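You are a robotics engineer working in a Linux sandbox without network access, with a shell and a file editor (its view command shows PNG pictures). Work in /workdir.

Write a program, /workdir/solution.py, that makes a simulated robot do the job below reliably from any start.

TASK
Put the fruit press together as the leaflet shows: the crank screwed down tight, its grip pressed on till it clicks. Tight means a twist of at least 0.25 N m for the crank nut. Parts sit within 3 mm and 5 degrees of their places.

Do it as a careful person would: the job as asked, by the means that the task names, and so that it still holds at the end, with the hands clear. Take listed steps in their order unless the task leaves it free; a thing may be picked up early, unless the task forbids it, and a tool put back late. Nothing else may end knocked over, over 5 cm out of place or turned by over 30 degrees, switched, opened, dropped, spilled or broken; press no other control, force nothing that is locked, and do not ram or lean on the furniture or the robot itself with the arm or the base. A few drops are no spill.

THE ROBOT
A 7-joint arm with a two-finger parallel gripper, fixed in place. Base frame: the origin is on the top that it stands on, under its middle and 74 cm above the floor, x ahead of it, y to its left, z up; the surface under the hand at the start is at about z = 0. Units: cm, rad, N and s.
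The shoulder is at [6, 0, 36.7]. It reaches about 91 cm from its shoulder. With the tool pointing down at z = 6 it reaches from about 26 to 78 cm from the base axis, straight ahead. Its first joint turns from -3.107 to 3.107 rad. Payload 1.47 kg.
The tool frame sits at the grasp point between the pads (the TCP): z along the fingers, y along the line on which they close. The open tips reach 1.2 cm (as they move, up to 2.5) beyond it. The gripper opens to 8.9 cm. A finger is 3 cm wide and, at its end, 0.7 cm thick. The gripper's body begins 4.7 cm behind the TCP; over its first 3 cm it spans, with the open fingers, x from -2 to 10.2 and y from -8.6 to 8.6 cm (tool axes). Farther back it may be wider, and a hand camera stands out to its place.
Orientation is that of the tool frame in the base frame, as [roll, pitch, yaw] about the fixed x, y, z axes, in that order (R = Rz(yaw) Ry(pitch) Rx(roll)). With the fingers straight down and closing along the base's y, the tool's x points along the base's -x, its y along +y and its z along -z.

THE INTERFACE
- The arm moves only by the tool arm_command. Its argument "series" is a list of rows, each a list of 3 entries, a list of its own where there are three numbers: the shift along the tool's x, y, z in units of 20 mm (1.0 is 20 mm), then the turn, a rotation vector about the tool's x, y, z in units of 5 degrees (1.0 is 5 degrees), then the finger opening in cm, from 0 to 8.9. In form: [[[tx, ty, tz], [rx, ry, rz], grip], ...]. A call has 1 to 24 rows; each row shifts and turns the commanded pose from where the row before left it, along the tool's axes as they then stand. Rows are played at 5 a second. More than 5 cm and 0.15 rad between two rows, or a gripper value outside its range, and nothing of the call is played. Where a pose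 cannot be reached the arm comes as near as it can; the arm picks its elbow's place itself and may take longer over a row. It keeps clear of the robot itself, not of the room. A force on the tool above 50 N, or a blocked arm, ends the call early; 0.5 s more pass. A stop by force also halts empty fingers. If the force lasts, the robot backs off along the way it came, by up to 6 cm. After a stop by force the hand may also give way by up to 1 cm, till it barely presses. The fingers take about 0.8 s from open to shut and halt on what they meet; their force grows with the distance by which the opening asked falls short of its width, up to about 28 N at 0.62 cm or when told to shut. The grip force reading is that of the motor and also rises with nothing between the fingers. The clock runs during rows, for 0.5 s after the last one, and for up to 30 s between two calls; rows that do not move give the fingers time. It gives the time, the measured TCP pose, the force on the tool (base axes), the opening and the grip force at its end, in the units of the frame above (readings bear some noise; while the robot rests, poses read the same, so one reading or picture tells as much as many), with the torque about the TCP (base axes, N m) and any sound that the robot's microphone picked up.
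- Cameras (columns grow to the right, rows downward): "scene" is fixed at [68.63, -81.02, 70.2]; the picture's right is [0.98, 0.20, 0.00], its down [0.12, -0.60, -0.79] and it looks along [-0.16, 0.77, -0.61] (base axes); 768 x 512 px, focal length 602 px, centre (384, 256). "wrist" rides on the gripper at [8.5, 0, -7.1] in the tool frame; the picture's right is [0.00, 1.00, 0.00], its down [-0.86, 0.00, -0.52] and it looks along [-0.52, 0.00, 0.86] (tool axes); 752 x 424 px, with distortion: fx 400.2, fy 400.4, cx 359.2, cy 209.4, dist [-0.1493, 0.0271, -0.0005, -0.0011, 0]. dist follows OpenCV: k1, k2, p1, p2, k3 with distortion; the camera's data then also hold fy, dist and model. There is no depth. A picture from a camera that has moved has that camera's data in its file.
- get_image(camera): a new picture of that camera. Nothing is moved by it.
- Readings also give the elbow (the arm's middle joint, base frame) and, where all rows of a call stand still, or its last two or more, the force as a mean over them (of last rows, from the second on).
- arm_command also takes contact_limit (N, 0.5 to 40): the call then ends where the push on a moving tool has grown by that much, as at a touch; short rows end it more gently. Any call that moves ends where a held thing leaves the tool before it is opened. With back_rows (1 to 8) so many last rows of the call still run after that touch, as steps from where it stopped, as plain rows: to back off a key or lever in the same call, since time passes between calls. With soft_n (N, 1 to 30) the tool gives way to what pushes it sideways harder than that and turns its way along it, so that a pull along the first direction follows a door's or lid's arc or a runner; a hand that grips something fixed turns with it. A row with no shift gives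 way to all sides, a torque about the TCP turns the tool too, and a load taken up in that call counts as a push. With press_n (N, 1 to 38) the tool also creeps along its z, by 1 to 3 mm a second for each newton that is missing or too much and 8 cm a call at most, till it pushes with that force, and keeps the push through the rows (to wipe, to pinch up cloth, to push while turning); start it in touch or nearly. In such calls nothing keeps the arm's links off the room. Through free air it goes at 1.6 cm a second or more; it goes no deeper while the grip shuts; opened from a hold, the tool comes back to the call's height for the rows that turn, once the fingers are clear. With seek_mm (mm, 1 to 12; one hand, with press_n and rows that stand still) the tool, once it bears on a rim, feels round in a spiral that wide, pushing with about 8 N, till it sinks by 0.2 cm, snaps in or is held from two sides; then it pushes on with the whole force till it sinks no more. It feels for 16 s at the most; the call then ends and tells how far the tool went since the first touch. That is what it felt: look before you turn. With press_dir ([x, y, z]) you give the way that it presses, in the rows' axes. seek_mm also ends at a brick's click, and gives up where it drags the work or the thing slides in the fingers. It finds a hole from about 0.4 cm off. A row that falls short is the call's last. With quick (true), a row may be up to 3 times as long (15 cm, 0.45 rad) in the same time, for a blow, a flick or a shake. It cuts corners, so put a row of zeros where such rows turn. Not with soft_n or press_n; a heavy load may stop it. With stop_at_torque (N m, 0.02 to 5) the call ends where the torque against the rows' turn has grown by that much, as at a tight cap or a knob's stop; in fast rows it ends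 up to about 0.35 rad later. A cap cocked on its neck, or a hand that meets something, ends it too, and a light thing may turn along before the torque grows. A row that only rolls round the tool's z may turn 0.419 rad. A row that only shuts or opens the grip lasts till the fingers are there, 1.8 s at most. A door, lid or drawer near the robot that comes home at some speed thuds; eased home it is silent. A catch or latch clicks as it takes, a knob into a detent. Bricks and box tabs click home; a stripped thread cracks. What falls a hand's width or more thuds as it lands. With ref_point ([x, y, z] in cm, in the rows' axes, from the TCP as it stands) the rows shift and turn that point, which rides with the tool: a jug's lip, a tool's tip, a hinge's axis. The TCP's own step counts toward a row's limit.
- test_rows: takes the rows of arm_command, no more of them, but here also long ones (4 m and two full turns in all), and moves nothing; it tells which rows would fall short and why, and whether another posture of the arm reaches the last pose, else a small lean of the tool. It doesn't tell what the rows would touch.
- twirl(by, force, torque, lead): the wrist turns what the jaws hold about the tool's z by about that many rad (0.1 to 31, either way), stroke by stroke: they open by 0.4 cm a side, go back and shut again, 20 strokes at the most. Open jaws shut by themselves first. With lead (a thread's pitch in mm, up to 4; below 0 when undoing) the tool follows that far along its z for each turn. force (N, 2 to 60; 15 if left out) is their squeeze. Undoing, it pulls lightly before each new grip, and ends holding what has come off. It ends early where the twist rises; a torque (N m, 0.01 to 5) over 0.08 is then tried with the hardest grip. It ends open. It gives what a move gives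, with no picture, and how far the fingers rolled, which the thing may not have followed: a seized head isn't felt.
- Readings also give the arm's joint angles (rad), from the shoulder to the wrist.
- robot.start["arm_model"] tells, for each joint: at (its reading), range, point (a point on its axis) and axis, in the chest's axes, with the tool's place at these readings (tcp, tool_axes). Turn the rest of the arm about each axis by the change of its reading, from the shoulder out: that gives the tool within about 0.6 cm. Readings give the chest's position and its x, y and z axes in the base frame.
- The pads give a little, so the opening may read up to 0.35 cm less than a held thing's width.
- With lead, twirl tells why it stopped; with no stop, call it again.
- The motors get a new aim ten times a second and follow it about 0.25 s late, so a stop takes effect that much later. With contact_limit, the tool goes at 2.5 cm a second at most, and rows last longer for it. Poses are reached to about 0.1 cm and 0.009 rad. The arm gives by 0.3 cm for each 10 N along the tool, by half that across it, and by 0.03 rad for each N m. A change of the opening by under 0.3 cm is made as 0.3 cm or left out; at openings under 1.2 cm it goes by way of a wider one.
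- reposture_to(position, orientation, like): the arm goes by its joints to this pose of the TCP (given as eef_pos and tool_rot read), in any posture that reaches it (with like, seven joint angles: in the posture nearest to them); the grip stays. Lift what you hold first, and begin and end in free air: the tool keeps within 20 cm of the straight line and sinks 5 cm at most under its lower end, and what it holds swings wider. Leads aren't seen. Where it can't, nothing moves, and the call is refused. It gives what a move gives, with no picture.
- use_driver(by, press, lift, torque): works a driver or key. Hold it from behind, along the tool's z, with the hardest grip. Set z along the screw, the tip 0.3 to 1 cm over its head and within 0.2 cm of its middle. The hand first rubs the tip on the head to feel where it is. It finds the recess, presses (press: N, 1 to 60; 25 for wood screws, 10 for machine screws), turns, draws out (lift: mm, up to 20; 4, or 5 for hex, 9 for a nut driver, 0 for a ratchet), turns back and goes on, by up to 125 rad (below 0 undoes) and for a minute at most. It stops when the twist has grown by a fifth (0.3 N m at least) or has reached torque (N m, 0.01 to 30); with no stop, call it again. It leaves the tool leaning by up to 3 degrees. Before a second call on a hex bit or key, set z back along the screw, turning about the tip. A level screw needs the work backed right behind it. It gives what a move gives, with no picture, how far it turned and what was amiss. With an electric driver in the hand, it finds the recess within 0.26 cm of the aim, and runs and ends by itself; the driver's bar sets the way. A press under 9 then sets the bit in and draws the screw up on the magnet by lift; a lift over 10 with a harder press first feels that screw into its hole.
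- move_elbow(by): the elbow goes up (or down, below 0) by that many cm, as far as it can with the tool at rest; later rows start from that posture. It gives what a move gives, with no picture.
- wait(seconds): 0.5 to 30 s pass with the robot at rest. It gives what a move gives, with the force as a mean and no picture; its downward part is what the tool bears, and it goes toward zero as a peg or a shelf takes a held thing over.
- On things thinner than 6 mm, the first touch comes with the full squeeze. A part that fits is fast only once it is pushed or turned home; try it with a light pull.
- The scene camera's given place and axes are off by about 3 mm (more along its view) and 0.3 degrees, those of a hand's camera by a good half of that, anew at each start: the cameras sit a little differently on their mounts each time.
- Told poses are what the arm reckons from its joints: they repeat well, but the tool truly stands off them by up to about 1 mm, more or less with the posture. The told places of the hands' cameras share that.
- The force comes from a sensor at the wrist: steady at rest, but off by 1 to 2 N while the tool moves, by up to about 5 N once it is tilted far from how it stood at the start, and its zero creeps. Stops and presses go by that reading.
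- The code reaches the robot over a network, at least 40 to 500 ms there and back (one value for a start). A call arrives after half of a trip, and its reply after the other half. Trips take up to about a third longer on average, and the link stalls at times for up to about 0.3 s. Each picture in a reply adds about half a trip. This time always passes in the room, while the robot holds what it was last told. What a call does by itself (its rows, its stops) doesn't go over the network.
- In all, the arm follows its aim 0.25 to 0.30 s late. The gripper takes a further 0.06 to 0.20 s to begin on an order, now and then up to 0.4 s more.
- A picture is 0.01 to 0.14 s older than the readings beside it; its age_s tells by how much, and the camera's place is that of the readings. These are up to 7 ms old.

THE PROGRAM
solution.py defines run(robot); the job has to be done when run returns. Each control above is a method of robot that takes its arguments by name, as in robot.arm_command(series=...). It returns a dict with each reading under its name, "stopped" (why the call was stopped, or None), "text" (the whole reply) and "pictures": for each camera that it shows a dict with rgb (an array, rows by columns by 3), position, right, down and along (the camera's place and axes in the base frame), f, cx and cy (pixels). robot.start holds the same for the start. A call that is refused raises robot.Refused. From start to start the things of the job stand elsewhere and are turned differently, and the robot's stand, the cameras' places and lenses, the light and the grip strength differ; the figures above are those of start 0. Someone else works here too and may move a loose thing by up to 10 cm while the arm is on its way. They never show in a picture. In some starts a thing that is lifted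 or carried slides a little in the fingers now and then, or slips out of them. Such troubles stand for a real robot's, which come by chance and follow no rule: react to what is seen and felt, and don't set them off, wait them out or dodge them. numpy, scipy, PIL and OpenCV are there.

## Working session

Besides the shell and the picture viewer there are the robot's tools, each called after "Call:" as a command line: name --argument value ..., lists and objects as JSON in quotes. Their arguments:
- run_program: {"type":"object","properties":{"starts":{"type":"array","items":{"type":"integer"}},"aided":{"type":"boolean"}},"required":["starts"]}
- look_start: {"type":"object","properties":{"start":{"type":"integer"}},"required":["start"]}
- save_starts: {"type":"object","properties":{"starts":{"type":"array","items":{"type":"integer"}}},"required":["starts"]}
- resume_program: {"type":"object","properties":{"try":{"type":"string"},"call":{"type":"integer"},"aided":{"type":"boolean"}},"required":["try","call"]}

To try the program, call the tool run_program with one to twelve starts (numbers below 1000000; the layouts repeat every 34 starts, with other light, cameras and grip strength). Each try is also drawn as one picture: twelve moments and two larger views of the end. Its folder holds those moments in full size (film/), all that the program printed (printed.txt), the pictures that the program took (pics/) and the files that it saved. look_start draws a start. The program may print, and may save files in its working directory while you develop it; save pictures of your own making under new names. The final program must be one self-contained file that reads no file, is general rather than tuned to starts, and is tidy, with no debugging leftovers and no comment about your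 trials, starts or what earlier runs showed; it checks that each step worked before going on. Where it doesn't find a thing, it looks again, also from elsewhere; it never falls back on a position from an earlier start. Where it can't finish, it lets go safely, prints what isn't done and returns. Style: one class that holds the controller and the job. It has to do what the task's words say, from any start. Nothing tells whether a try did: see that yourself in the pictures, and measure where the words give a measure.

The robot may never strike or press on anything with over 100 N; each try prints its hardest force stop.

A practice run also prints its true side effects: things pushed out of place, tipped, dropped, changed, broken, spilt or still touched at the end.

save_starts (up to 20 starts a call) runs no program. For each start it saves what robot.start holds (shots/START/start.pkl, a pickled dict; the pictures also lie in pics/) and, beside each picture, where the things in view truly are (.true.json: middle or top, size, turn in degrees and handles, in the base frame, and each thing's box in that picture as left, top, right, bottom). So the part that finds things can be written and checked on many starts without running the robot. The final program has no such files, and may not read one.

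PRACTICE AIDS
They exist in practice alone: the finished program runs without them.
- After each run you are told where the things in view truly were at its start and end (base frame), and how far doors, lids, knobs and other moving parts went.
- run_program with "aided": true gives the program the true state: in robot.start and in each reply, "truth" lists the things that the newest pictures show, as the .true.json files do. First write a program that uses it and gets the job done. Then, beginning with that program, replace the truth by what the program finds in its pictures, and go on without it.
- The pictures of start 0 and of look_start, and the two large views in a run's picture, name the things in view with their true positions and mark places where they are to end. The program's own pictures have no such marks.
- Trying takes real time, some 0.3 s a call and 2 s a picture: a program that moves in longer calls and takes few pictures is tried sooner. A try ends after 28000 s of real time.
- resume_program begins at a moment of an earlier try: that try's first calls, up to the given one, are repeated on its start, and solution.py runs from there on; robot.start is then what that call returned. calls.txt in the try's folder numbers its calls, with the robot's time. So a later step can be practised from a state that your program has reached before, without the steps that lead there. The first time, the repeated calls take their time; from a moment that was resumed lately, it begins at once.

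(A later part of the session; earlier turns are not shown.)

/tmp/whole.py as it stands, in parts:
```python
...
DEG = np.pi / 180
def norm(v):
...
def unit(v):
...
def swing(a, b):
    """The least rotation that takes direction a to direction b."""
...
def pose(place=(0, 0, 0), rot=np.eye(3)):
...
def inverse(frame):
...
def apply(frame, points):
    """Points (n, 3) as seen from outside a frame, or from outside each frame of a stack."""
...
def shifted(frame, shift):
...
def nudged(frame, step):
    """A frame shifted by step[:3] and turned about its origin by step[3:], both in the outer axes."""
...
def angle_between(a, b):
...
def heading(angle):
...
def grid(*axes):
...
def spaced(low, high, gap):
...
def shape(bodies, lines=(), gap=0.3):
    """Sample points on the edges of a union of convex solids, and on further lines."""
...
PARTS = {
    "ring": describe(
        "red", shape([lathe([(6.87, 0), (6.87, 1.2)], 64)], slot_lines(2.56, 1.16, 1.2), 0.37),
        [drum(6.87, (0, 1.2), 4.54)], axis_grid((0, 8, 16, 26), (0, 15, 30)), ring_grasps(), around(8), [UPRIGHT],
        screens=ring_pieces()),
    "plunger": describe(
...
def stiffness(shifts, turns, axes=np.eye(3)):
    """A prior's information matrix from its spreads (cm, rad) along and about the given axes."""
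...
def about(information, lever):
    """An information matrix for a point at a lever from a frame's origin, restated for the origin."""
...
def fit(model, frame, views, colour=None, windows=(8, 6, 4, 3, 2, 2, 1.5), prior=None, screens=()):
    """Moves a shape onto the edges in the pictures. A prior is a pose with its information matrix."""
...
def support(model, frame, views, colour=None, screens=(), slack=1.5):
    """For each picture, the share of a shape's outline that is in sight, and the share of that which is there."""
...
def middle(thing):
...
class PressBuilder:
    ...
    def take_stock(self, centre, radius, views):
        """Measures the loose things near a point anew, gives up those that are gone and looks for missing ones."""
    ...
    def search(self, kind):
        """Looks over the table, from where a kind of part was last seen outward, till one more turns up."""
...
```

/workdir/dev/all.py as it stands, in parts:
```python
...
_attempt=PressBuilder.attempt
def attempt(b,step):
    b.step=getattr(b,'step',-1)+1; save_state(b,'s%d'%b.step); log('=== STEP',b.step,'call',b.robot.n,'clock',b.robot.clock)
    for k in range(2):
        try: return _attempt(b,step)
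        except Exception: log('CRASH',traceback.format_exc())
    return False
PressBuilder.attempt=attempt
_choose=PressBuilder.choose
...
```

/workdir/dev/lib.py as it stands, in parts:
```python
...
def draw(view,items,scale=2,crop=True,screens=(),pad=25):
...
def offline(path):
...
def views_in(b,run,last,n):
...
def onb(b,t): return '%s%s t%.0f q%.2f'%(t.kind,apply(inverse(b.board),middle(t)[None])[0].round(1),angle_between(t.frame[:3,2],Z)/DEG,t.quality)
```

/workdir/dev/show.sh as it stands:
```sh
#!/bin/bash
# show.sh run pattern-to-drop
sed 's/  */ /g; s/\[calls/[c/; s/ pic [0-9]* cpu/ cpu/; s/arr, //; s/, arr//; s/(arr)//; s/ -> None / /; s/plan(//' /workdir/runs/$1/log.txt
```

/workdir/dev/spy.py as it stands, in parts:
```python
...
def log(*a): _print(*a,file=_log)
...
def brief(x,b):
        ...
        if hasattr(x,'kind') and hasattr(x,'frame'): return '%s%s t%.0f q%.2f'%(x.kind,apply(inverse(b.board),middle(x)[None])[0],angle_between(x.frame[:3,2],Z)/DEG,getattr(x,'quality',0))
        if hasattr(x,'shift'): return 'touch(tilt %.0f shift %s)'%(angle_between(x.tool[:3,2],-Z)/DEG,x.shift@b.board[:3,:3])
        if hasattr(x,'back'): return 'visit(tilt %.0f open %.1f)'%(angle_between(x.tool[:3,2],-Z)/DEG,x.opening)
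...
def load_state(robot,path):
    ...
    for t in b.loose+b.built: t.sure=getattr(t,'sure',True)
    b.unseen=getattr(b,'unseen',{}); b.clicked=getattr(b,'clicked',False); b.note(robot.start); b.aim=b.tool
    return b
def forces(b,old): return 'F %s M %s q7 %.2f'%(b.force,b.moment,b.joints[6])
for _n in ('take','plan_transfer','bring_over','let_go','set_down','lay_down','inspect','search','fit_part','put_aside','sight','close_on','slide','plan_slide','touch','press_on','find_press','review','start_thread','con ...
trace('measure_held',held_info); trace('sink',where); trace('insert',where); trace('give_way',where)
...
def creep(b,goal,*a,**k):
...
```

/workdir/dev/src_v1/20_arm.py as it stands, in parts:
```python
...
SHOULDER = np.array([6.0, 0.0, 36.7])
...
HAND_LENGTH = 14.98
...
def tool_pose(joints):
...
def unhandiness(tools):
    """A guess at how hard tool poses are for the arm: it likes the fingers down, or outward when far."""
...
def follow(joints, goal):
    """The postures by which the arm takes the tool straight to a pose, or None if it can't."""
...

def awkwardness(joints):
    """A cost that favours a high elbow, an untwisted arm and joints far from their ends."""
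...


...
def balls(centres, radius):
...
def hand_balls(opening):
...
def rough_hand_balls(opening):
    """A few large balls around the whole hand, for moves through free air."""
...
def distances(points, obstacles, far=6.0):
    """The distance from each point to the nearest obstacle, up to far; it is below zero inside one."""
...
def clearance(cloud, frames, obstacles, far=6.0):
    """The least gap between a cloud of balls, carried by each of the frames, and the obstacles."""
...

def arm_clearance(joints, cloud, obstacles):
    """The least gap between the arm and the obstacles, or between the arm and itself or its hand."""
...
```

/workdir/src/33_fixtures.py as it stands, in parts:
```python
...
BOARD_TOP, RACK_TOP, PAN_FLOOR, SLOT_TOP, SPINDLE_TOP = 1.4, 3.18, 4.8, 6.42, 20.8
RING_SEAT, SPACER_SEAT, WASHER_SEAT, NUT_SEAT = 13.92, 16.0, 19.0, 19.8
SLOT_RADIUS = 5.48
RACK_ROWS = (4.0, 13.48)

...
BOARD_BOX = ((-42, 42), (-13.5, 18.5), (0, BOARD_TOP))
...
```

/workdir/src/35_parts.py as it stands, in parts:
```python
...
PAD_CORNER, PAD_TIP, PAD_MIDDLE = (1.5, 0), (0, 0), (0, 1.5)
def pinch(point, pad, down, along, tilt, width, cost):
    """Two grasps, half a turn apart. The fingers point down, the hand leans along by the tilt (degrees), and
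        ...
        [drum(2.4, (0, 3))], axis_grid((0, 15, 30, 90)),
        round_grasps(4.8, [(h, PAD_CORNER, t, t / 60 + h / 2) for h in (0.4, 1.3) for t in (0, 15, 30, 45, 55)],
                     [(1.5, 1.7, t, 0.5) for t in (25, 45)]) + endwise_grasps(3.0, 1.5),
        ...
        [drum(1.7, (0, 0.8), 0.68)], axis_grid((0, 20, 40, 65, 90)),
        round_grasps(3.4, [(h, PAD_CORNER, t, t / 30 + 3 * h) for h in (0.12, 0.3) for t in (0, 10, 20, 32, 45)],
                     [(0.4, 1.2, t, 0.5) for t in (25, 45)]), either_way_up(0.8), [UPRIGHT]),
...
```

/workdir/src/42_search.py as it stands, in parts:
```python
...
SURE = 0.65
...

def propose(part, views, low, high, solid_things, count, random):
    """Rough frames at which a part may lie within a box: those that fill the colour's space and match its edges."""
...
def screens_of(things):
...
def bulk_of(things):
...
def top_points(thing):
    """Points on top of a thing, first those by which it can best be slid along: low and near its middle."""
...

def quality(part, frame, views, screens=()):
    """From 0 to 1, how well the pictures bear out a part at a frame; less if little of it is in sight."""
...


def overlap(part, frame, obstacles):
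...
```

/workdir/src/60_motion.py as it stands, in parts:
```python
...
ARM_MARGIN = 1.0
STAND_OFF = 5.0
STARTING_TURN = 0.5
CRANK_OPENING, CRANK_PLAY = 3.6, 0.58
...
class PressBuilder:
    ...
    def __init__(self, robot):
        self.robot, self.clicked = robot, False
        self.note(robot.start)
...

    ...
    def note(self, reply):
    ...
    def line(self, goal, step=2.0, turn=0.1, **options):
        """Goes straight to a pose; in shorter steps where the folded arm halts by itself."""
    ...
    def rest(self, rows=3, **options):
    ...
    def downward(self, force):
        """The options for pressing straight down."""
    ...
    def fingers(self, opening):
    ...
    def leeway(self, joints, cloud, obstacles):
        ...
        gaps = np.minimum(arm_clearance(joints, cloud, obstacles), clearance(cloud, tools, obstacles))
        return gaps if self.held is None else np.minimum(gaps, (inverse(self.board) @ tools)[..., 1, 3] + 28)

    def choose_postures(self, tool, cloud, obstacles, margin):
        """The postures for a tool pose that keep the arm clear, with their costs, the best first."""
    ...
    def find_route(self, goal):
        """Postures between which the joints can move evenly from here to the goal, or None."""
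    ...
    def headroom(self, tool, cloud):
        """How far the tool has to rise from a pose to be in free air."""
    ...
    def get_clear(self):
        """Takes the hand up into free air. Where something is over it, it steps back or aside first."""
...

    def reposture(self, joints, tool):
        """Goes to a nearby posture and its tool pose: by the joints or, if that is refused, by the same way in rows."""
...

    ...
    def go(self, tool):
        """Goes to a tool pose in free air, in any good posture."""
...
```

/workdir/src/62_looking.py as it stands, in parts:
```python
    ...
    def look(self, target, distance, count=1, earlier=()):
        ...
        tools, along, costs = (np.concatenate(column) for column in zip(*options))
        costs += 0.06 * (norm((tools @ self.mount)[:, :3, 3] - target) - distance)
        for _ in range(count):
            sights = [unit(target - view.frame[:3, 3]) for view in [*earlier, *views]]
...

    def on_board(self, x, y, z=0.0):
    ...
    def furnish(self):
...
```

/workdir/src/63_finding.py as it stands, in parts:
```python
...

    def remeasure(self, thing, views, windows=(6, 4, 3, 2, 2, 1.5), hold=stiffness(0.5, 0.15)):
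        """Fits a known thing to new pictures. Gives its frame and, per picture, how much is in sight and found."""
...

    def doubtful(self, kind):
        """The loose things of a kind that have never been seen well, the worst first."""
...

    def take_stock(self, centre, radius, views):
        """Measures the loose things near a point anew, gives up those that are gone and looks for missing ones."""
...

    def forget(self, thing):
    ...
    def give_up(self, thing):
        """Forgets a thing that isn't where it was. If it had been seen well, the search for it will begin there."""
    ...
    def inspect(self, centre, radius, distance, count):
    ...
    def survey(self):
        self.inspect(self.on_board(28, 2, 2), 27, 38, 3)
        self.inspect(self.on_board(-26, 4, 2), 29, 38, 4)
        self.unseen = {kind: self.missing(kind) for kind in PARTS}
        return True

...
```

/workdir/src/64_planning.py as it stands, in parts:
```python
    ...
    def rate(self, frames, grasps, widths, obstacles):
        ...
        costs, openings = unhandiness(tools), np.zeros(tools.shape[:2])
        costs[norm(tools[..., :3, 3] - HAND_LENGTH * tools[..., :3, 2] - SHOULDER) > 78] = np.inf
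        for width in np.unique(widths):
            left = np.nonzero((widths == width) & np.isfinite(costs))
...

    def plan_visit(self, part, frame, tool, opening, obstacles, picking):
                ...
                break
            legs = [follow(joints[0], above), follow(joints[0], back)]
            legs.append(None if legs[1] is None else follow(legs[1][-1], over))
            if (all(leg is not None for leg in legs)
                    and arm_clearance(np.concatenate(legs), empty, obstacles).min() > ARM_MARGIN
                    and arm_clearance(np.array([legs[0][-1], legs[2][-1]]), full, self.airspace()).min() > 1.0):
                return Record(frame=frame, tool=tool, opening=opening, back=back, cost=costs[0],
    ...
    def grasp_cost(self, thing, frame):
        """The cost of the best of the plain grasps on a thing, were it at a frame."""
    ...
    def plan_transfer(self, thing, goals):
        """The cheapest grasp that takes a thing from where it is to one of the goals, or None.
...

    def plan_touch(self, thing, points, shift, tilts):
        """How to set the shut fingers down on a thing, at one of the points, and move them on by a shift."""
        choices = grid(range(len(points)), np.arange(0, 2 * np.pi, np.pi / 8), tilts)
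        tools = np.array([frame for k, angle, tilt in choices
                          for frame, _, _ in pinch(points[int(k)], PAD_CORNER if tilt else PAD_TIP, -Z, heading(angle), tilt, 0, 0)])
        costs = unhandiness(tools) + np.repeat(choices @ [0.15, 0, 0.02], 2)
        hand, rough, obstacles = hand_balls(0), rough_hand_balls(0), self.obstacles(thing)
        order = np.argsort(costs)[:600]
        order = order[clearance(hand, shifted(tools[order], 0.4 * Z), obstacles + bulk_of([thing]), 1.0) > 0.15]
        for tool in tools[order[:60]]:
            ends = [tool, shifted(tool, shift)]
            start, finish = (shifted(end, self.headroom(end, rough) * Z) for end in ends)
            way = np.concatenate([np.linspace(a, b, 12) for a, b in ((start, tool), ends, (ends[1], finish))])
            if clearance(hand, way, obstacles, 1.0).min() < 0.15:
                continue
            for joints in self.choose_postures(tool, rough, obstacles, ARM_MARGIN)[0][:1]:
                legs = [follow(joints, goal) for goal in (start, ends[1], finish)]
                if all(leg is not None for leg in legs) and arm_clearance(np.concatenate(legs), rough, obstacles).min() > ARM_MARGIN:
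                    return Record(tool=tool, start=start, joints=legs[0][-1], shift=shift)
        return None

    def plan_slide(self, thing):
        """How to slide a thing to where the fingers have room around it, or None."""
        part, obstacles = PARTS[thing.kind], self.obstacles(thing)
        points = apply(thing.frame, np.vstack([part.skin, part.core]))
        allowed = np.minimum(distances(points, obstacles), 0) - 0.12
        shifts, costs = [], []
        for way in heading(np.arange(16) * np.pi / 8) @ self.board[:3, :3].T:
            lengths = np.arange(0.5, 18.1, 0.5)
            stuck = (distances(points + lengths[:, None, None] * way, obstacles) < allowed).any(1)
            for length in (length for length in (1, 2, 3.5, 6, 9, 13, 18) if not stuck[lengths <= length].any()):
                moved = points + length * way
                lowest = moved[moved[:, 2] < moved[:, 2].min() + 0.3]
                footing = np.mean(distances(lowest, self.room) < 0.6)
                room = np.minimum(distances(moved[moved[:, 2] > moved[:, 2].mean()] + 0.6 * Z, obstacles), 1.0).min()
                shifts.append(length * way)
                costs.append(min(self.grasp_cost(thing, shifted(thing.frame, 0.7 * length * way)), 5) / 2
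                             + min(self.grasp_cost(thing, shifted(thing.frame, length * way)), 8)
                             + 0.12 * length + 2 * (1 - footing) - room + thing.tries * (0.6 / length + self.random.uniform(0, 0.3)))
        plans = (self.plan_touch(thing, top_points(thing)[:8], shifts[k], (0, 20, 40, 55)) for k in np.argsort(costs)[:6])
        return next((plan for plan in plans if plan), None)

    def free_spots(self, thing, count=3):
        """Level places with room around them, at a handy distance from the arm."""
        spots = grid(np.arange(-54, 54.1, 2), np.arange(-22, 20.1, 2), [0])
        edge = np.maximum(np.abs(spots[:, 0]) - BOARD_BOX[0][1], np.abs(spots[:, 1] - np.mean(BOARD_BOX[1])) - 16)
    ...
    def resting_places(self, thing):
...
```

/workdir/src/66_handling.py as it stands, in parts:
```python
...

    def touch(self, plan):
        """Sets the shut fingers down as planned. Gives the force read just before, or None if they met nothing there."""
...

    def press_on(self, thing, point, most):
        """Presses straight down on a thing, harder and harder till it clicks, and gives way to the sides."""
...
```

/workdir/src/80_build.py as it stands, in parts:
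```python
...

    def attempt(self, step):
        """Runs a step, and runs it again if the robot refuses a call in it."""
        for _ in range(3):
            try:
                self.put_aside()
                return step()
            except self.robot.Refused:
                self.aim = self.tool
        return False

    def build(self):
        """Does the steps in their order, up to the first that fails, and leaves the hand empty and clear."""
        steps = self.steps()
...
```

View /tmp/v.png

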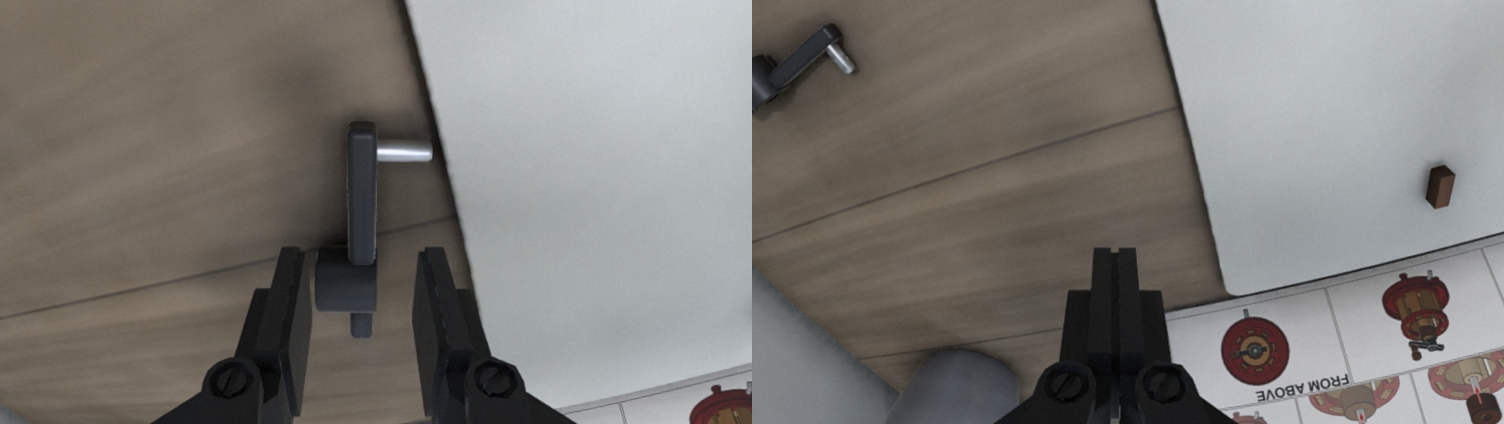

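```bash
cd /workdir && W=140 dev/odd.sh 030_start4 330 560 | grep -v "^ *plan_transfer" | head -44; cat > /tmp/a.py <<'E'
exec(open('/workdir/dev/lib.py').read())
import re
run='030_start4'
L=[re.search(r'inspect\(\[(.*?)\], (\d+), (\d+), (\d+)\).*calls (\d+)-(\d+) pic (\d+)',l) for l in open(f'runs/{run}/log.txt')]
L=[m for m in L if m and norm(np.array(m[1].split(),float)[:2]-[49.3,-1.4])<5]
ims=[]
for m in (L[0],L[3],L[-1]):
    st=sorted(glob.glob(f'runs/{run}/state_c_stave_*.pkl'),key=lambda p:int(p[:-4].split('_')[-1])); st=[p for p in st if int(p[:-4].split('_')[-1])<int(m[5])][-1]
    b=offline(st); V=views_in(b,run,int(m[7]),int(m[4])); c=np.array(m[1].split(),float); b.take_stock(c,int(m[2]),V)
    T=[t for t in b.loose if norm(middle(t)-c)<6]; print(m[5],st,[(onb(b,t),(inverse(b.board)@t.frame)[:3,:3].T.round(2).tolist()) for t in T])
    ims+=[draw(v,[(PARTS[t.kind].shape,t.frame) for t in T],2,pad=40) for v in V]
H=330; ims=[cv2.resize(i,None,fx=min(H/i.shape[0],480/i.shape[1]),fy=min(H/i.shape[0],480/i.shape[1])) for i in ims]
ims=[cv2.copyMakeBorder(i,0,H-i.shape[0],0,480-i.shape[1],0) for i in ims]; ims+=[0*ims[0]]*(-len(ims)%3)
cv2.imwrite('/tmp/v.png',np.vstack([np.hstack(ims[i:i+3]) for i in range(0,len(ims),3)]))
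E
python3 /tmp/a.py; cp /tmp/a.py dev/t19.py
```

```text
 take(stave g57 w3.3 c3.3 tilt 30/60 open 5.5/5.5)) -> True [c 349-362] 
 seen_in False 1 [ 0.02 0.23 -0.25] [-2.04 0.32 -0.11] q0.87
fit_part(stave, 1.50) -> True [c 337-387] 
 plan_slide(stave[-30.65 17.75 1.92] t89 q0.75) -> touch(tilt 0 shift [2.47 2.47 0. ]) [c 395-394] 
 slide(stave[-28.17 20.21 1.92] t89 q0.75) -> True [c 395-405] 
 plan_slide(stave[-28.55 19.69 1.33] t90 q0.92) -> touch(tilt 20 shift [0. 2. 0.]) [c 417-416] 
 slide(stave[-28.53 21.63 1.33] t90 q0.92) -> True [c 417-426] 
 plan_slide(stave[-28.72 19.66 1.28] t92 q0.73) -> touch(tilt 20 shift [0. 2. 0.]) [c 437-436] 
 slide(stave[-28.75 21.63 1.28] t92 q0.73) -> True [c 437-446] 
 plan_slide(stave[-28.63 19.59 1.32] t90 q0.94) -> touch(tilt 20 shift [1.41 1.41 0. ]) [c 457-456] 
 slide(stave[-27.22 20.93 1.32] t90 q0.94) -> True [c 457-466] 
 slide(stave[-28.6 19.36 0.87] t90 q0.78) -> False [c 477-476] 
 plan_slide(stave[-28.6 19.54 1.3 ] t90 q0.92) -> touch(tilt 20 shift [-1.34 3.23 0. ]) [c 488-487] 
 slide(stave[-29.93 22.62 1.3 ] t90 q0.92) -> True [c 488-497] 
 plan_slide(stave[-28.59 19.44 1.39] t90 q0.94) -> touch(tilt 20 shift [0.77 1.85 0. ]) [c 508-507] 
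 slide(stave[-27.73 21.16 1.39] t90 q0.94) -> True [c 508-517] 
 plan_slide(stave[-28.52 19.56 1.86] t90 q0.74) -> touch(tilt 20 shift [0. 6. 0.]) [c 528-527] 
 slide(stave[-28.49 25.4 1.86] t90 q0.74) -> True [c 528-536] 
 plan_slide(stave[-28.54 19.11 1.27] t90 q0.76) -> touch(tilt 20 shift [2.47 2.47 0. ]) [c 547-546] 
 slide(stave[-26.06 21.56 1.27] t90 q0.76) -> True [c 547-555] 
fit_part(stave, 1.50) -> False [c 388-652] 
388 runs/030_start4/state_c_stave_387.pkl [('stave[-30.6  17.8   1.9] t89 q0.75', [[0.11, 0.99, 0.04], [-0.02, -0.04, 1.0], [0.99, -0.11, 0.01]])]
447 runs/030_start4/state_c_stave_446.pkl [('stave[-28.6  19.6   1.3] t90 q0.94', [[-0.0, 0.84, -0.54], [0.0, 0.54, 0.84], [1.0, 0.0, -0.0]])]
906 runs/030_start4/state_c_stave_905.pkl [('stave[-28.6  19.5   1.9] t90 q0.72', [[0.0, 0.57, -0.82], [0.0, 0.82, 0.57], [1.0, -0.0, -0.0]])]
```

View /tmp/v.png

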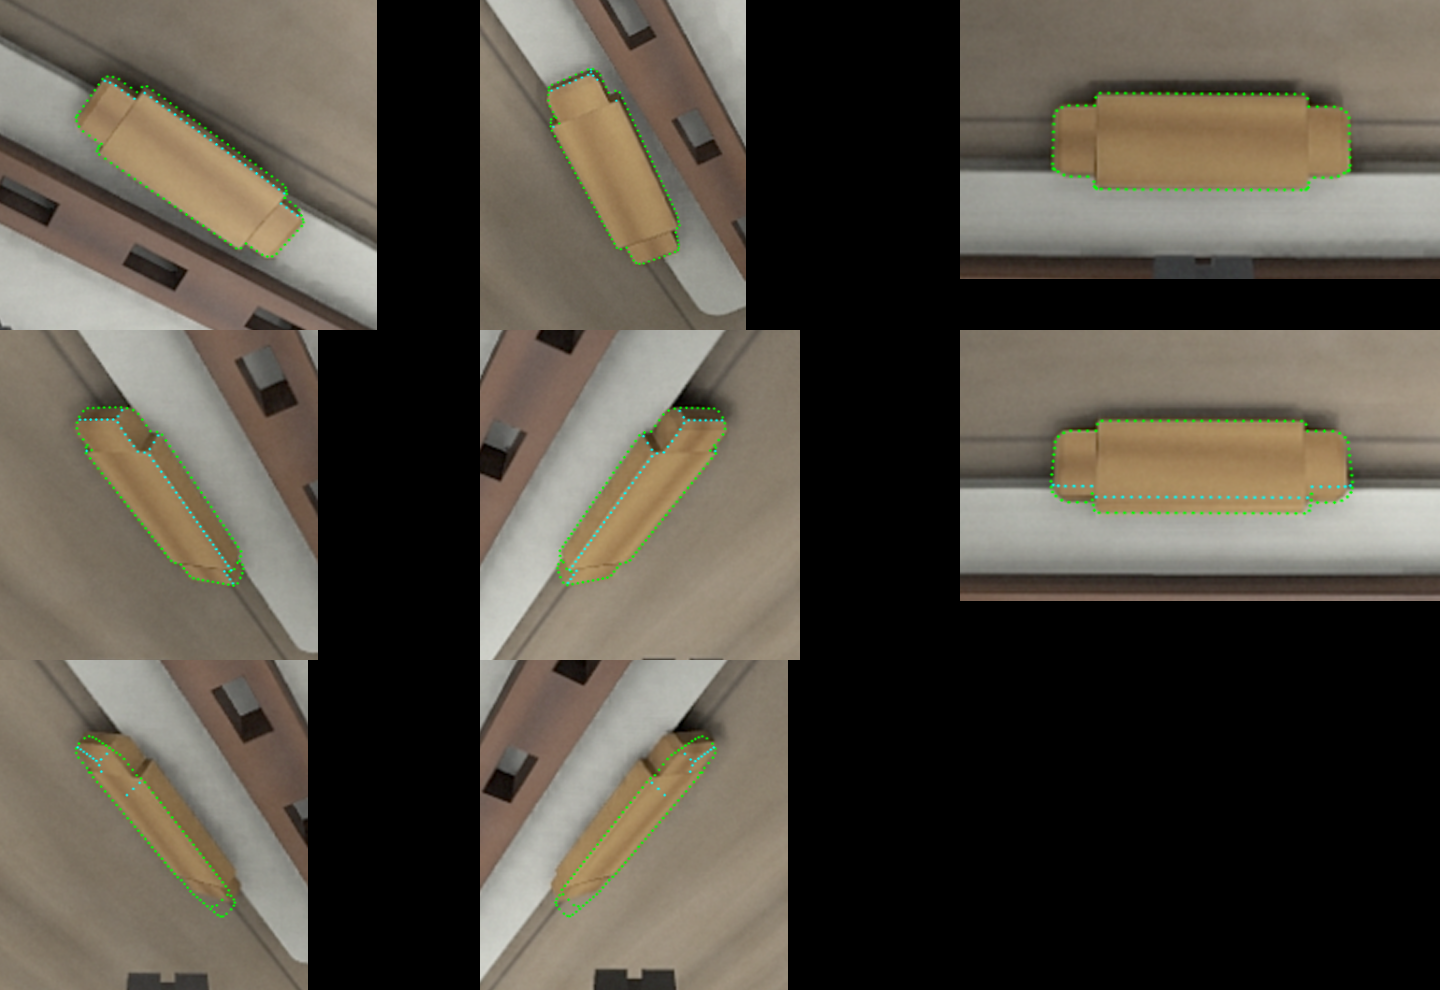

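```bash
cd /workdir && grep -h -B1 -A1 "press_n': 4}" runs/030_start{4,8,7}/log.txt | grep "touch(\|press_n" | sed 's/  */ /g' | cut -c1-150 | head -36; cat dev/t16.py
```

```text
 touch(touch(tilt 0 shift [2.47 2.47 0. ])) -> [-0.2 1.2 0.3] [calls 395-402 pic 80 cpu 0] 
 call 403 arm_command {'press_n': 4} F [-1.9 1.2 5.3] M [-0.25 0.01 0. ] w 0.0 | None | []
 call 404 arm_command {'contact_limit': 14, 'press_n': 4} F [-0.2 0.9 0.2] M [-0.14 -0.04 -0.01] w 0.0 | None | []
 touch(touch(tilt 20 shift [0. 2. 0.])) -> [-0.7 1.4 0.2] [calls 417-423 pic 83 cpu 0] 
 call 424 arm_command {'press_n': 4} F [0.3 1.4 3.8] M [-0.14 -0.08 -0.04] w 0.0 | None | []
 call 425 arm_command {'contact_limit': 14, 'press_n': 4} F [-0.6 1. 0.3] M [-0.15 -0.09 -0.05] w 0.0 | None | []
 touch(touch(tilt 20 shift [0. 2. 0.])) -> [-0.4 0.7 0.4] [calls 437-443 pic 86 cpu 0] 
 call 444 arm_command {'press_n': 4} F [-0.5 1.2 3.7] M [-0.19 -0.06 -0.06] w 0.0 | None | []
 call 445 arm_command {'contact_limit': 14, 'press_n': 4} F [-0.3 1.2 0.7] M [-0.18 -0.05 -0.06] w 0.0 | None | []
 touch(touch(tilt 20 shift [1.41 1.41 0. ])) -> [-0.6 0.8 0.5] [calls 457-463 pic 89 cpu 0] 
 call 464 arm_command {'press_n': 4} F [0.1 1.2 4.4] M [-0.12 -0.12 -0.06] w 0.0 | None | []
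 call 465 arm_command {'contact_limit': 14, 'press_n': 4} F [-0.8 0.9 0.6] M [-0.13 -0.09 -0.05] w 0.0 | None | []
 touch(touch(tilt 20 shift [-1.34 3.23 0. ])) -> [-0.5 0.8 0.4] [calls 488-494 pic 95 cpu 0] 
 call 495 arm_command {'press_n': 4} F [-0.1 0.9 4. ] M [-0.13 -0.01 -0.04] w 0.0 | None | []
 call 496 arm_command {'contact_limit': 14, 'press_n': 4} F [-0.4 0.7 0.4] M [-0.11 -0.06 -0.04] w 0.0 | None | []
 touch(touch(tilt 20 shift [0.77 1.85 0. ])) -> [-0.5 0.9 0.7] [calls 508-514 pic 98 cpu 0] 
 call 515 arm_command {'press_n': 4} F [0. 0.9 4.1] M [-0.16 -0.03 -0.05] w 0.0 | None | []
 call 516 arm_command {'contact_limit': 14, 'press_n': 4} F [-0.3 0.7 0.6] M [-0.12 -0.02 -0.05] w 0.0 | None | []
 touch(touch(tilt 20 shift [0. 6. 0.])) -> [-0.6 0.9 0.6] [calls 528-533 pic 101 cpu 0] 
 call 534 arm_command {'press_n': 4} F [-0.1 1. 4.1] M [-0.14 -0.1 -0.04] w 0.0 | None | []
 call 535 arm_command {'contact_limit': 14, 'press_n': 4} F [-0.4 0.9 0.5] M [-0.14 -0.06 -0.04] w 0.0 | None | []
 touch(touch(tilt 20 shift [2.47 2.47 0. ])) -> [-0.9 0.7 0.5] [calls 547-552 pic 104 cpu 0] 
 call 553 arm_command {'press_n': 4} F [0.7 0.8 3.1] M [-0.14 -0.08 -0.04] w 0.0 | None | []
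 call 554 arm_command {'contact_limit': 14, 'press_n': 4} F [-0.5 1. 0.7] M [-0.14 -0.05 -0.06] w 0.0 | None | []
 touch(touch(tilt 20 shift [0.77 1.85 0. ])) -> [-0.7 0.8 0.5] [calls 566-572 pic 107 cpu 0] 
 call 573 arm_command {'press_n': 4} F [0.9 1.1 4.4] M [-0.08 -0.17 -0.02] w 0.0 | None | []
 call 574 arm_command {'contact_limit': 14, 'press_n': 4} F [-1. 0.5 0.2] M [-0.1 -0.14 -0.02] w 0.0 | None | []
 touch(touch(tilt 20 shift [-0.77 1.85 0. ])) -> [-1.2 0.8 0.4] [calls 586-592 pic 110 cpu 0] 
 call 593 arm_command {'press_n': 4} F [0.2 0.6 3.3] M [-0.2 -0.2 -0.06] w 0.0 | None | []
 call 594 arm_command {'contact_limit': 14, 'press_n': 4} F [-1.1 0.9 0.6] M [-0.15 -0.15 -0.04] w 0.0 | None | []
 touch(touch(tilt 20 shift [0. 3.5 0. ])) -> [-1.1 0.9 0.2] [calls 606-611 pic 113 cpu 0] 
 call 612 arm_command {'press_n': 4} F [-0.1 0.9 4.4] M [-0.12 -0.21 -0.04] w 0.0 | None | []
 call 613 arm_command {'contact_limit': 14, 'press_n': 4} F [-1.4 0.9 0.3] M [-0.14 -0.19 -0.04] w 0.0 | None | []
 touch(touch(tilt 20 shift [1.34 3.23 0. ])) -> [-1.2 0.9 0.5] [calls 625-630 pic 116 cpu 0] 
 call 631 arm_command {'press_n': 4} F [-0.5 0.9 3.7] M [-0.12 -0.14 -0.04] w 0.0 | None | []
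 call 632 arm_command {'contact_limit': 14, 'press_n': 4} F [-1.3 1.1 0.5] M [-0.17 -0.17 -0.06] w 0.0 | None | []
exec(open('/workdir/dev/lib.py').read())
kind=sys.argv[1]; N=int(sys.argv[2]); rng=np.random.default_rng(1); part=PARTS[kind]
step={'stave':3,'ring':4,'plunger':5,'spacer':6,'washer':7,'nut':8,'grip':9}[kind]
B=[offline(glob.glob(f'/workdir/runs/029_start{s}/state_s{step}_*.pkl')[0]) for s in (0,1,2,3,5,6)]
def stance(v):
    if v=='lying': return {'grip':part.stances[-1],'spacer':pose(2.38*Z,spin(np.pi/2,0)),'plunger':pose(4.2*Z,spin(104.5*DEG,0))}[kind]
    if v=='over': return pose({'ring':1.2,'plunger':11.2,'grip':4.2}[kind]*Z,spin(np.pi,0))
    return part.stances[rng.integers(len(part.stances))] if kind=='nut' else part.stances[0]
v=sys.argv[3] if len(sys.argv)>3 else ''
res=[]; t0=time.time()
while len(res)<N:
    b=B[len(res)%6]; b.loose=[]; b.furnish()
    x,y=rng.uniform(-48,48),rng.uniform(-22,23)
    edge=max(abs(x)-42,abs(y-2.5)-16)
    f=b.board@pose((x,y,(BOARD_TOP if edge<0 else 0)+.02))@turned(rng.uniform(0,7))@stance(v)
    pts=apply(f,np.vstack([part.skin,part.core]))
    if abs(edge)<1.5 or distances(pts,b.room+bulk_of(b.built)).min()<-.05: continue
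    t=new_thing(kind,f); b.loose=[t]
    seats={'grip':lambda:b.part('nut').frame@GRIP_SEAT@around(24),'stave':lambda:b.pan@stave_seats(PAN_SLOTS[5:6]),'ring':lambda:b.pan@pose(RING_SEAT*Z)@around(8),
      'nut':lambda:b.pan@pose(SPINDLE_TOP*Z)@around(24)}.get(kind,lambda:b.pan@pose({'plunger':PAN_FLOOR,'spacer':SPACER_SEAT,'washer':WASHER_SEAT}[kind]*Z)@around(24))()
    r='direct' if b.plan_transfer(t,seats) else 'away' if any(b.plan_transfer(t,p) for p,_ in b.resting_places(t)) else 'slide' if b.plan_slide(t) else 'NONE'
    res.append(r)
    if r in('slide','NONE'): print(r,len(res)%6,np.round([x,y]),'base',middle(t)[:2].round(),'r %.0f'%norm((middle(t)-SHOULDER)[:2]),'gap %.1f'%distances(pts+.3*Z,b.room[1:]).min(),flush=True)
print(kind,v,{k:res.count(k) for k in set(res)},round(time.time()-t0))
```

```bash
cd /workdir && cat > dev/sub.py <<'E'
def sub(f,a,b):
    f='/workdir/src/'+f; s=open(f).read(); assert s.count(a)==1,(f,a,s.count(a)); open(f,'w').write(s.replace(a,b))
def swap(f,start,end,new):
    f='/workdir/src/'+f; s=open(f).read(); i=s.index(start); j=s.index(end,i) if end else len(s); open(f,'w').write(s[:i]+new+s[j:])
E
python3 - <<'E'
exec(open('/workdir/dev/sub.py').read())
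sub('20_arm.py','''def arm_clearance(joints''','''def within_reach(tools, obstacles):
    """Whether the wrist behind each tool pose is near enough for the arm, and clear of it and of the obstacles."""
    wrist = balls(grid([0], [0], (-17.7, -24.7, -27.2)), 4.6)
    reaches = norm(apply(tools, wrist[:, :3]) - SHOULDER)
    return (reaches[..., 1] < 72.3) & (reaches.min(-1) > 13.5) & (clearance(wrist, tools, obstacles, 2.0) > 0.9)


def arm_clearance(joints''')
sub('64_planning.py','''        costs[norm(tools[..., :3, 3] - HAND_LENGTH * tools[..., :3, 2] - SHOULDER) > 78] = np.inf
''','''        costs[~within_reach(tools, obstacles)] = np.inf
''')
swap('64_planning.py','    def plan_touch','    def free_spots','''    def plan_touch(self, thing, points, shift, tilts):
        """How to set the shut fingertips down at one of the points, on or by a thing, and move them on by a shift."""
        choices = grid(range(len(points)), np.arange(0, 2 * np.pi, np.pi / 8), tilts)
        tools = np.array([frame for k, angle, tilt in choices for frame, _, _ in
                          pinch(points[int(k)], PAD_CORNER if tilt else PAD_TIP, -Z, heading(angle), tilt, 0, 0)])
        tools = tools[np.argsort(unhandiness(tools) + np.repeat(choices @ [0.15, 0, 0.02], 2))]
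        hand, rough, obstacles = hand_balls(0), rough_hand_balls(0), self.obstacles(thing)
        tools = tools[within_reach(tools, obstacles) & within_reach(shifted(tools, shift), obstacles)]
        for cloud, offset, things in ((hand[::7], shift, []), (hand, 0.4 * Z, [thing]), (hand, 0 * Z, [])):
            if len(tools):
                tools = tools[clearance(cloud, shifted(tools, offset), obstacles + bulk_of(things), 1.0) > 0.15][:500]
        for tool in tools[:80]:
            back, end = shifted(tool, HOVER * Z) @ pose(-STAND_OFF * Z), shifted(tool, shift)
            start, finish = (shifted(low, self.headroom(low, rough) * Z) for low in (back, end))
            stops = [start, back, shifted(tool, HOVER * Z), tool, end, finish]
            way = np.concatenate([np.linspace(a, b, 10) for a, b in zip(stops, stops[1:])])
            if clearance(hand, way, obstacles, 1.0).min() < 0.15 or clearance(hand, way[:30], bulk_of([thing])).min() < -0.1:
                continue
            for joints in self.choose_postures(tool, rough, obstacles, ARM_MARGIN)[0][:1]:
                legs = follow_all(joints, [back, start]) + follow_all(joints, [end, finish])
                if len(legs) == 4 and arm_clearance(np.concatenate(legs), rough, obstacles).min() > ARM_MARGIN:
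                    return Record(tool=tool, back=back, start=start, joints=legs[1][-1], shift=shift)
        return None

    def beyond_board(self, points):
        """How far points lie outside the board's rim, seen from above."""
        local = apply(inverse(self.board), points)[:, :2]
        return (np.abs(local - np.mean(BOARD_BOX[:2], 1)) - np.ptp(BOARD_BOX[:2], axis=1) / 2).max(1)

    def place_cost(self, thing, shift):
        """How hard it would be to grasp a thing once it has been shifted and has come to lie level there."""
        part, rot = PARTS[thing.kind], thing.frame[:3, :3]
        up = max([*rot.T, *-rot.T], key=lambda axis: axis[2])
        frame = pose(middle(thing) + shift, swing(up, Z) @ rot) @ pose(-part.middle)
        points = apply(frame, part.skin)
        beyond = self.beyond_board(points)
        frame = shifted(frame, (BOARD_TOP * (beyond.min() < 0) - points[:, 2].min()) * Z)
        return (min(self.grasp_cost(thing, frame), 8) + 3 * (beyond.min() < 0.3 and beyond.max() > 0.5)
                + 2 * max(TABLE_FRONT + 6 - apply(inverse(self.board), points)[:, 1].min(), 0))

    def slide_shifts(self, thing):
        """Shifts that would bring a thing to where the fingers have room: one for each direction, the best first."""
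        part, obstacles = PARTS[thing.kind], self.obstacles(thing)
        points = apply(thing.frame, np.vstack([part.skin, part.core]))
        allowed, lengths, options = np.minimum(distances(points, obstacles), 0) - 0.12, np.arange(0.5, 18.1, 0.5), []
        for way in heading(np.arange(16) * np.pi / 8) @ self.board[:3, :3].T:
            stuck = (distances(points + lengths[:, None, None] * way, obstacles) < allowed).any(1)
            costs = {length: self.place_cost(thing, length * way) + self.place_cost(thing, 0.7 * length * way) / 2
                     + 0.12 * length + 0.8 * self.slides / length + self.random.uniform(0, 0.3 * thing.tries)
                     for length in (1, 2, 3.5, 6, 9, 13, 18) if not stuck[lengths <= length].any()}
            options += [(cost, length * way) for length, cost in costs.items() if cost == min(costs.values())]
        return [shift for _, shift in sorted(options, key=lambda option: option[0])]

    def plan_slide(self, thing):
        """How to slide a thing into the open, or None. Drawing it by its top and pushing it from behind take turns."""
        level = np.abs(thing.frame[2, :3]).max() > 0.97
        for shift in self.slide_shifts(thing)[:8]:
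            for pushing in (False, True) if (self.slides + level) % 2 else (True, False):
                points = points_behind(thing, unit(shift)) if pushing else top_points(thing)[:8]
                plan = self.plan_touch(thing, points, shift + pushing * unit(shift), (0, 20, 40, 55, 68))
                if plan:
                    plan.pushing = pushing
                    return plan
        return None

''')
swap('64_planning.py','        spots = grid(np.arange(-54','        size = ','''        spots = apply(self.board, grid(np.arange(-54, 54.1, 2), np.arange(-22, 20.1, 2), [0]))
        edge = self.beyond_board(spots)
        spots[:, 2] += BOARD_TOP * (edge < 0)
''')
sub('64_planning.py','''            legs = [follow(joints[0], above), follow(joints[0], back)]
            legs.append(None if legs[1] is None else follow(legs[1][-1], over))
            if (all(leg is not None for leg in legs)
                    and arm_clearance(np.concatenate(legs), empty, obstacles).min() > ARM_MARGIN
''','''            legs = follow_all(joints[0], [above]) + follow_all(joints[0], [back, over])
            if (len(legs) == 3 and arm_clearance(np.concatenate(legs), empty, obstacles).min() > ARM_MARGIN
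''')
sub('20_arm.py','''def awkwardness''','''def follow_all(joints, goals):
    """The postures on each leg of a way through several poses, for as many legs as the arm can follow."""
    leg = follow(joints, goals[0]) if goals else None
    return [] if leg is None else [leg] + follow_all(leg[-1], goals[1:])


def awkwardness''')
sub('42_search.py','''def quality(part''','''def points_behind(thing, way):
    """Points from which a fingertip would push a thing along a way, the lowest first."""
    part = PARTS[thing.kind]
    centre, skin = apply(thing.frame, part.core).mean(0), apply(thing.frame, part.shape.points)
    skin = skin[np.abs((skin - centre) @ np.cross(Z, way)) < 1.5]
    back, low = ((skin - centre) @ way).min(), skin[:, 2].min() + 0.28
    heights = spaced(low, np.clip(skin[:, 2].max() - 0.4, low, low + 2.4), 0.4)
    return np.array([np.append((centre + (back - gap) * way)[:2], height) for height in heights for gap in (1.0, 1.7)])


def quality(part''')
sub('60_motion.py','STAND_OFF = 5.0\n','STAND_OFF, HOVER = 5.0, 1.5\n')
sub('60_motion.py','self.robot, self.clicked = robot, False','self.robot, self.clicked, self.slides = robot, False, 0')
sub('60_motion.py','[..., 1, 3] + 28)','[..., 1, 3] - TABLE_FRONT)')
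sub('33_fixtures.py','SLOT_RADIUS = 5.48\n','SLOT_RADIUS, TABLE_FRONT = 5.48, -28.0\n')
swap('60_motion.py','    def reposture','    def go(','''    def reposture(self, joints, tool, splits=2):
        """Goes by the joints to a nearby posture and its tool pose; in shorter steps if that is refused."""
        try:
            self.note(self.robot.reposture_to(position=tool[:3, 3].tolist(), like=joints.tolist(),
                                              orientation=Rotation.from_matrix(tool[:3, :3]).as_euler("xyz").tolist()))
        except self.robot.Refused:
            steps = [(via, tool_pose(via)) for via in np.linspace(self.joints, joints, 4)[1:-1]] + [(joints, tool)]
            return splits > 0 and all(self.reposture(*step, splits - 1) for step in steps)
        self.aim = self.tool if self.stopped else tool
        return not self.stopped

    def travel(self, goal, tool):
        """Goes through free air to a posture and its tool pose. Where the arm strays from the route, it finds a new
        one; where it meets something, it goes back a step and gives up."""
        for _ in range(3):
            self.get_clear()
            route = self.find_route(goal)
            if route is None:
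                return False
            ends = [self.joints, *route]
            stops = [joints for a, b in zip(ends, route) for joints in np.linspace(a, b, int(np.abs(b - a).max()) + 2)[1:]]
            for joints in stops:
                before = self.joints, self.aim
                if not self.reposture(joints, tool if joints is stops[-1] else tool_pose(joints)):
                    if "blocked" in self.stopped or "force" in self.stopped:
                        self.reposture(*before)
                    return False
                if joints is stops[-1]:
                    return True
                if np.abs(self.joints - joints).max() > 0.7:
                    break
        return False

''')
swap('66_handling.py','    def touch(','    def press_on','''    def hover(self, plan):
        """Brings the shut fingers to just over where they are to be set down. Tells whether they got there."""
        self.get_clear()
        self.fingers(0)
        return (self.travel(plan.joints, plan.start) and self.line(plan.back, 1.5, contact_limit=8)
                and self.line(shifted(plan.tool, HOVER * Z), 0.6, contact_limit=6))

    def touch(self, plan):
        """Sets the shut fingers down on a thing. Gives the force read just before, or None if they met nothing."""
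        if self.hover(plan):
            self.rest()
            free = self.force
            if 0 < self.creep(shifted(plan.tool, -0.8 * Z), 3.0, 0.12) < 2.0:
                return free
        return None

    def draw(self, plan):
        """Presses lightly on a thing and draws it along. Gives how far it should have gone."""
        free = self.touch(plan)
        if free is None:
            return np.zeros(3)
        press = self.downward(float(np.clip(4 + free[2], 1.5, 9)))
        self.rest(**press)
        self.shift(plan.shift, 0.5, contact_limit=14, **press)
        return self.tool[:3, 3] - plan.tool[:3, 3]

    def push(self, plan):
        """Pushes a thing along from behind. Gives how far it should have gone."""
        if not self.hover(plan) or self.creep(plan.tool, 3.0, 0.15) > 0.3:
            return np.zeros(3)
        if self.stopped:
            self.shift(0.15 * Z)
        self.shift(plan.shift, 0.4, contact_limit=8)
        self.shift(-0.6 * unit(plan.shift))
        return self.tool[:3, 3] - plan.tool[:3, 3]

    def slide(self, thing):
        """Slides a thing into the open. Tells whether that could be tried."""
        plan = overlap(PARTS[thing.kind], thing.frame, self.room) < 0.1 and middle(thing)[2] < 8 and self.plan_slide(thing)
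        if plan:
            self.slides += 1
            thing.frame = shifted(thing.frame, (self.push if plan.pushing else self.draw)(plan) * [1, 1, 0])
            self.shift(HOVER * Z, 0.7, contact_limit=8)
        return bool(plan)

''')
swap('63_finding.py','    def take_stock','        low, high','''    def refit(self, thing, views):
        """Measures a loose thing anew, from several poses about its known one if it doesn't match well at once."""
        part, best = PARTS[thing.kind], None
        steps = self.random.normal(0, 1, (12, 6)) * np.repeat([0.3, 0.25], 3) * (np.arange(12) > 0)[:, None]
        for step in steps:
            start = nudged(thing.frame @ pose(part.middle), step) @ pose(-part.middle)
            frame, (share, found) = self.remeasure(thing, views, start=start)
            score = share @ found / (share.sum() + 0.1)
            if share.sum() > 0.8 and (best is None or score > best[0] + 0.03):
                best = score, frame
            if best is None or not 0.35 < best[0] < 0.85:
                break
        if best:
            thing.quality, thing.frame = best
            thing.sure |= thing.quality > SURE
        return best is not None

    def take_stock(self, centre, radius, views):
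        """Measures the loose things near a point anew, gives up those that are gone and looks for missing ones."""
        for thing in [thing for thing in self.loose if norm(middle(thing) - centre) < radius]:
            if self.refit(thing, views) and thing.quality < 0.55:
                self.give_up(thing)
        for thing in sorted(self.loose, key=lambda thing: thing.quality):
            if overlap(PARTS[thing.kind], thing.frame, bulk_of(other for other in self.loose if other is not thing)) > 0.3:
                self.forget(thing)
''')
swap('63_finding.py','    def remeasure','    def doubtful','''    def remeasure(self, thing, views, windows=(6, 4, 3, 2, 2, 1.5), hold=stiffness(0.5, 0.15), start=None):
        """Fits a known thing to new pictures. Gives its frame and, per picture, how much is in sight and found."""
        part, start = PARTS[thing.kind], thing.frame if start is None else start
        screens = screens_of(other for other in self.loose + self.built if other is not thing)
        prior = (start, about(hold, start[:3, :3] @ part.middle))
        frame = fit(part.shape, start, views, part.colour, windows, prior, screens)
        return frame, support(part.shape, frame, views, part.colour, screens).T

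''')
sub('63_finding.py','''        self.inspect(self.on_board(28, 2, 2), 27, 38, 3)
''','''        self.inspect(self.on_board(28, 2, 2), 27, 38, 3)
        self.inspect(self.on_board(-2, 17, 3), 15, 32, 3)
''')
sub('62_looking.py','''        costs += 0.06 * (norm((tools @ self.mount)[:, :3, 3] - target) - distance)
''','''        costs += 0.06 * (norm((tools @ self.mount)[:, :3, 3] - target) - distance) + self.random.uniform(0, 0.25, len(costs))
''')
sub('35_parts.py','for t in (0, 10, 20, 32, 45)],','for t in (0, 10, 20, 32, 45, 56, 66)],')
sub('35_parts.py','for t in (0, 15, 30, 45, 55)],','for t in (0, 15, 30, 45, 55, 66)],')
swap('80_build.py','    def attempt','    def build','''    def attempt(self, step):
        """Runs a step, and runs it again if a call in it is refused or a calculation breaks down."""
        for _ in range(4):
            try:
                self.put_aside()
                return step()
            except (self.robot.Refused, ArithmeticError, LookupError, ValueError, AttributeError, TypeError) as error:
                print("Starting the step again after:", repr(error))
                self.aim = self.tool
        return False

''')
s=open('/workdir/dev/lib.py').read().replace("    return b\ndef oldpic","    b.slides=getattr(b,'slides',0)\n    if b.board is not None: b.furnish()\n    return b\ndef oldpic"); open('/workdir/dev/lib.py','w').write(s)
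s=open('/workdir/dev/spy.py').read().replace("b.unseen=getattr(b,'unseen',{});","b.unseen=getattr(b,'unseen',{}); b.slides=getattr(b,'slides',0); b.furnish();")
s=s.replace("return 'touch(tilt %.0f shift %s)'%(","return 'touch(%s tilt %.0f shift %s)'%('PUSH' if getattr(x,'pushing',0) else '',").replace("'slide','plan_slide',","'slide','plan_slide','push','draw',")
open('/workdir/dev/spy.py','w').write(s)
s=open('/workdir/dev/all.py').read()
s=s.replace("""    for k in range(2):
        try: return _attempt(b,step)
        except Exception: log('CRASH',traceback.format_exc())
    return False
""","""    def logged():
        try: return step()
        except Exception: log('CRASH',traceback.format_exc()); raise
    return _attempt(b,logged)
""")
open('/workdir/dev/all.py','w').write(s)
E
python3 dev/t19.py; cat > dev/t20.py <<'E'
exec(open('/workdir/dev/lib.py').read())
def test(path,kind,near,seats):
    b=offline(glob.glob('/workdir/runs/'+path)[0]); t=min((t for t in b.loose if t.kind==kind),key=lambda t:norm(apply(inverse(b.board),middle(t)[None])[0][:2]-near)); t.tries=0
    t0=time.time(); print(path,onb(b,t))
    p=next((p for p in (b.plan_transfer(t,q) for q,_ in b.resting_places(t)) if p),None); print('  away',p and (p.grasp,round(p.cost,1),round(angle_between(p.pick.tool[:3,2],-Z)/DEG)),round(time.time()-t0,1))
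    for b.slides in (0,1):
        t0=time.time(); p=b.plan_slide(t); print('  slide',p and (p.pushing,round(angle_between(p.tool[:3,2],-Z)/DEG),p.shift@b.board[:3,:3],(inverse(b.board)@p.tool@pose(2.4*Z))[:3,3]),round(time.time()-t0,1))
test('030_start4/state_c_stave_387.pkl','stave',[-30,18],None)
test('030_start4/state_c_stave_466.pkl','stave',[-30,18],None)
test('030_start8/state_c_stave_75*.pkl','stave',[-25,-10],None)
test('030_start9/state_s7_*.pkl','washer',[-25,-10],None)
test('030_start9/state_end*.pkl','washer',[-25,-10],None)
test('030_start17/state_end*.pkl','nut',[-25,-10],None)
E
python3 dev/t20.py
```

```text
388 runs/030_start4/state_c_stave_387.pkl [('stave[-30.6  17.8   1.9] t89 q0.75', [[0.11, 0.99, 0.04], [-0.02, -0.04, 1.0], [0.99, -0.11, 0.01]])]
447 runs/030_start4/state_c_stave_446.pkl [('stave[-28.6  19.6   1.3] t90 q0.94', [[-0.0, 0.84, -0.54], [0.0, 0.54, 0.84], [1.0, 0.0, -0.0]])]
906 runs/030_start4/state_c_stave_905.pkl [('stave[-28.6  19.5   1.9] t90 q0.72', [[0.0, 0.57, -0.82], [0.0, 0.82, 0.57], [1.0, -0.0, -0.0]])]
030_start4/state_c_stave_387.pkl stave[-30.7  17.8   1.8] t89 q0.86
  away None 0.2
  slide (False, 0, array([0., 6., 0.]), array([-30.593,  17.664,   2.371])) 4.1
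  slide (False, 0, array([-3.444,  8.315,  0.   ]), array([-30.593,  17.664,   2.371])) 3.2
030_start4/state_c_stave_466.pkl stave[-27.2  20.9   1.3] t90 q0.94
  away None 0.0
  slide (True, 0, array([-1.722,  4.157,  0.   ]), array([-25.978,  17.833,   1.878])) 2.9
  slide (False, 20, array([-1.339,  3.234,  0.   ]), array([-27.221,  22.599,   2.267])) 2.8
030_start8/state_c_stave_75*.pkl stave[-25.7 -10.4   1.9] t90 q0.81
  away None 0.1
  slide (False, 20, array([0., 2., 0.]), array([-26.342, -11.576,   2.927])) 6.2
  slide (True, 40, array([1.722, 4.157, 0.   ]), array([-27.701, -14.008,   2.618])) 4.9
030_start9/state_s7_*.pkl washer[-21.4 -14.7   1.3] t30 q0.87
  away (np.int64(11), np.float64(5.3), 26) 0.7
  slide (True, 40, array([10., -0.,  0.]), array([-24.83 , -15.847,   1.407])) 2.7
  slide (False, 40, array([ 9., -0.,  0.]), array([-21.406, -16.311,   2.243])) 2.6
030_start9/state_end*.pkl washer[-18.8 -20.3   0.5] t1 q0.82
  away (np.int64(13), np.float64(7.3), 66) 0.7
  slide (False, 68, array([ 9., -0.,  0.]), array([-18.799, -19.785,   2.301])) 1.6
  slide (False, 68, array([ 9., -0.,  0.]), array([-18.799, -19.785,   2.301])) 1.5
030_start17/state_end*.pkl nut[ 66.1 -11.    1.3] t90 q0.72
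  away None 0.0
  slide (False, 55, array([-13.,   0.,   0.]), array([ 65.729, -11.544,   3.044])) 0.5
  slide (False, 55, array([-13.,   0.,   0.]), array([ 65.729, -11.544,   3.044])) 0.7
```

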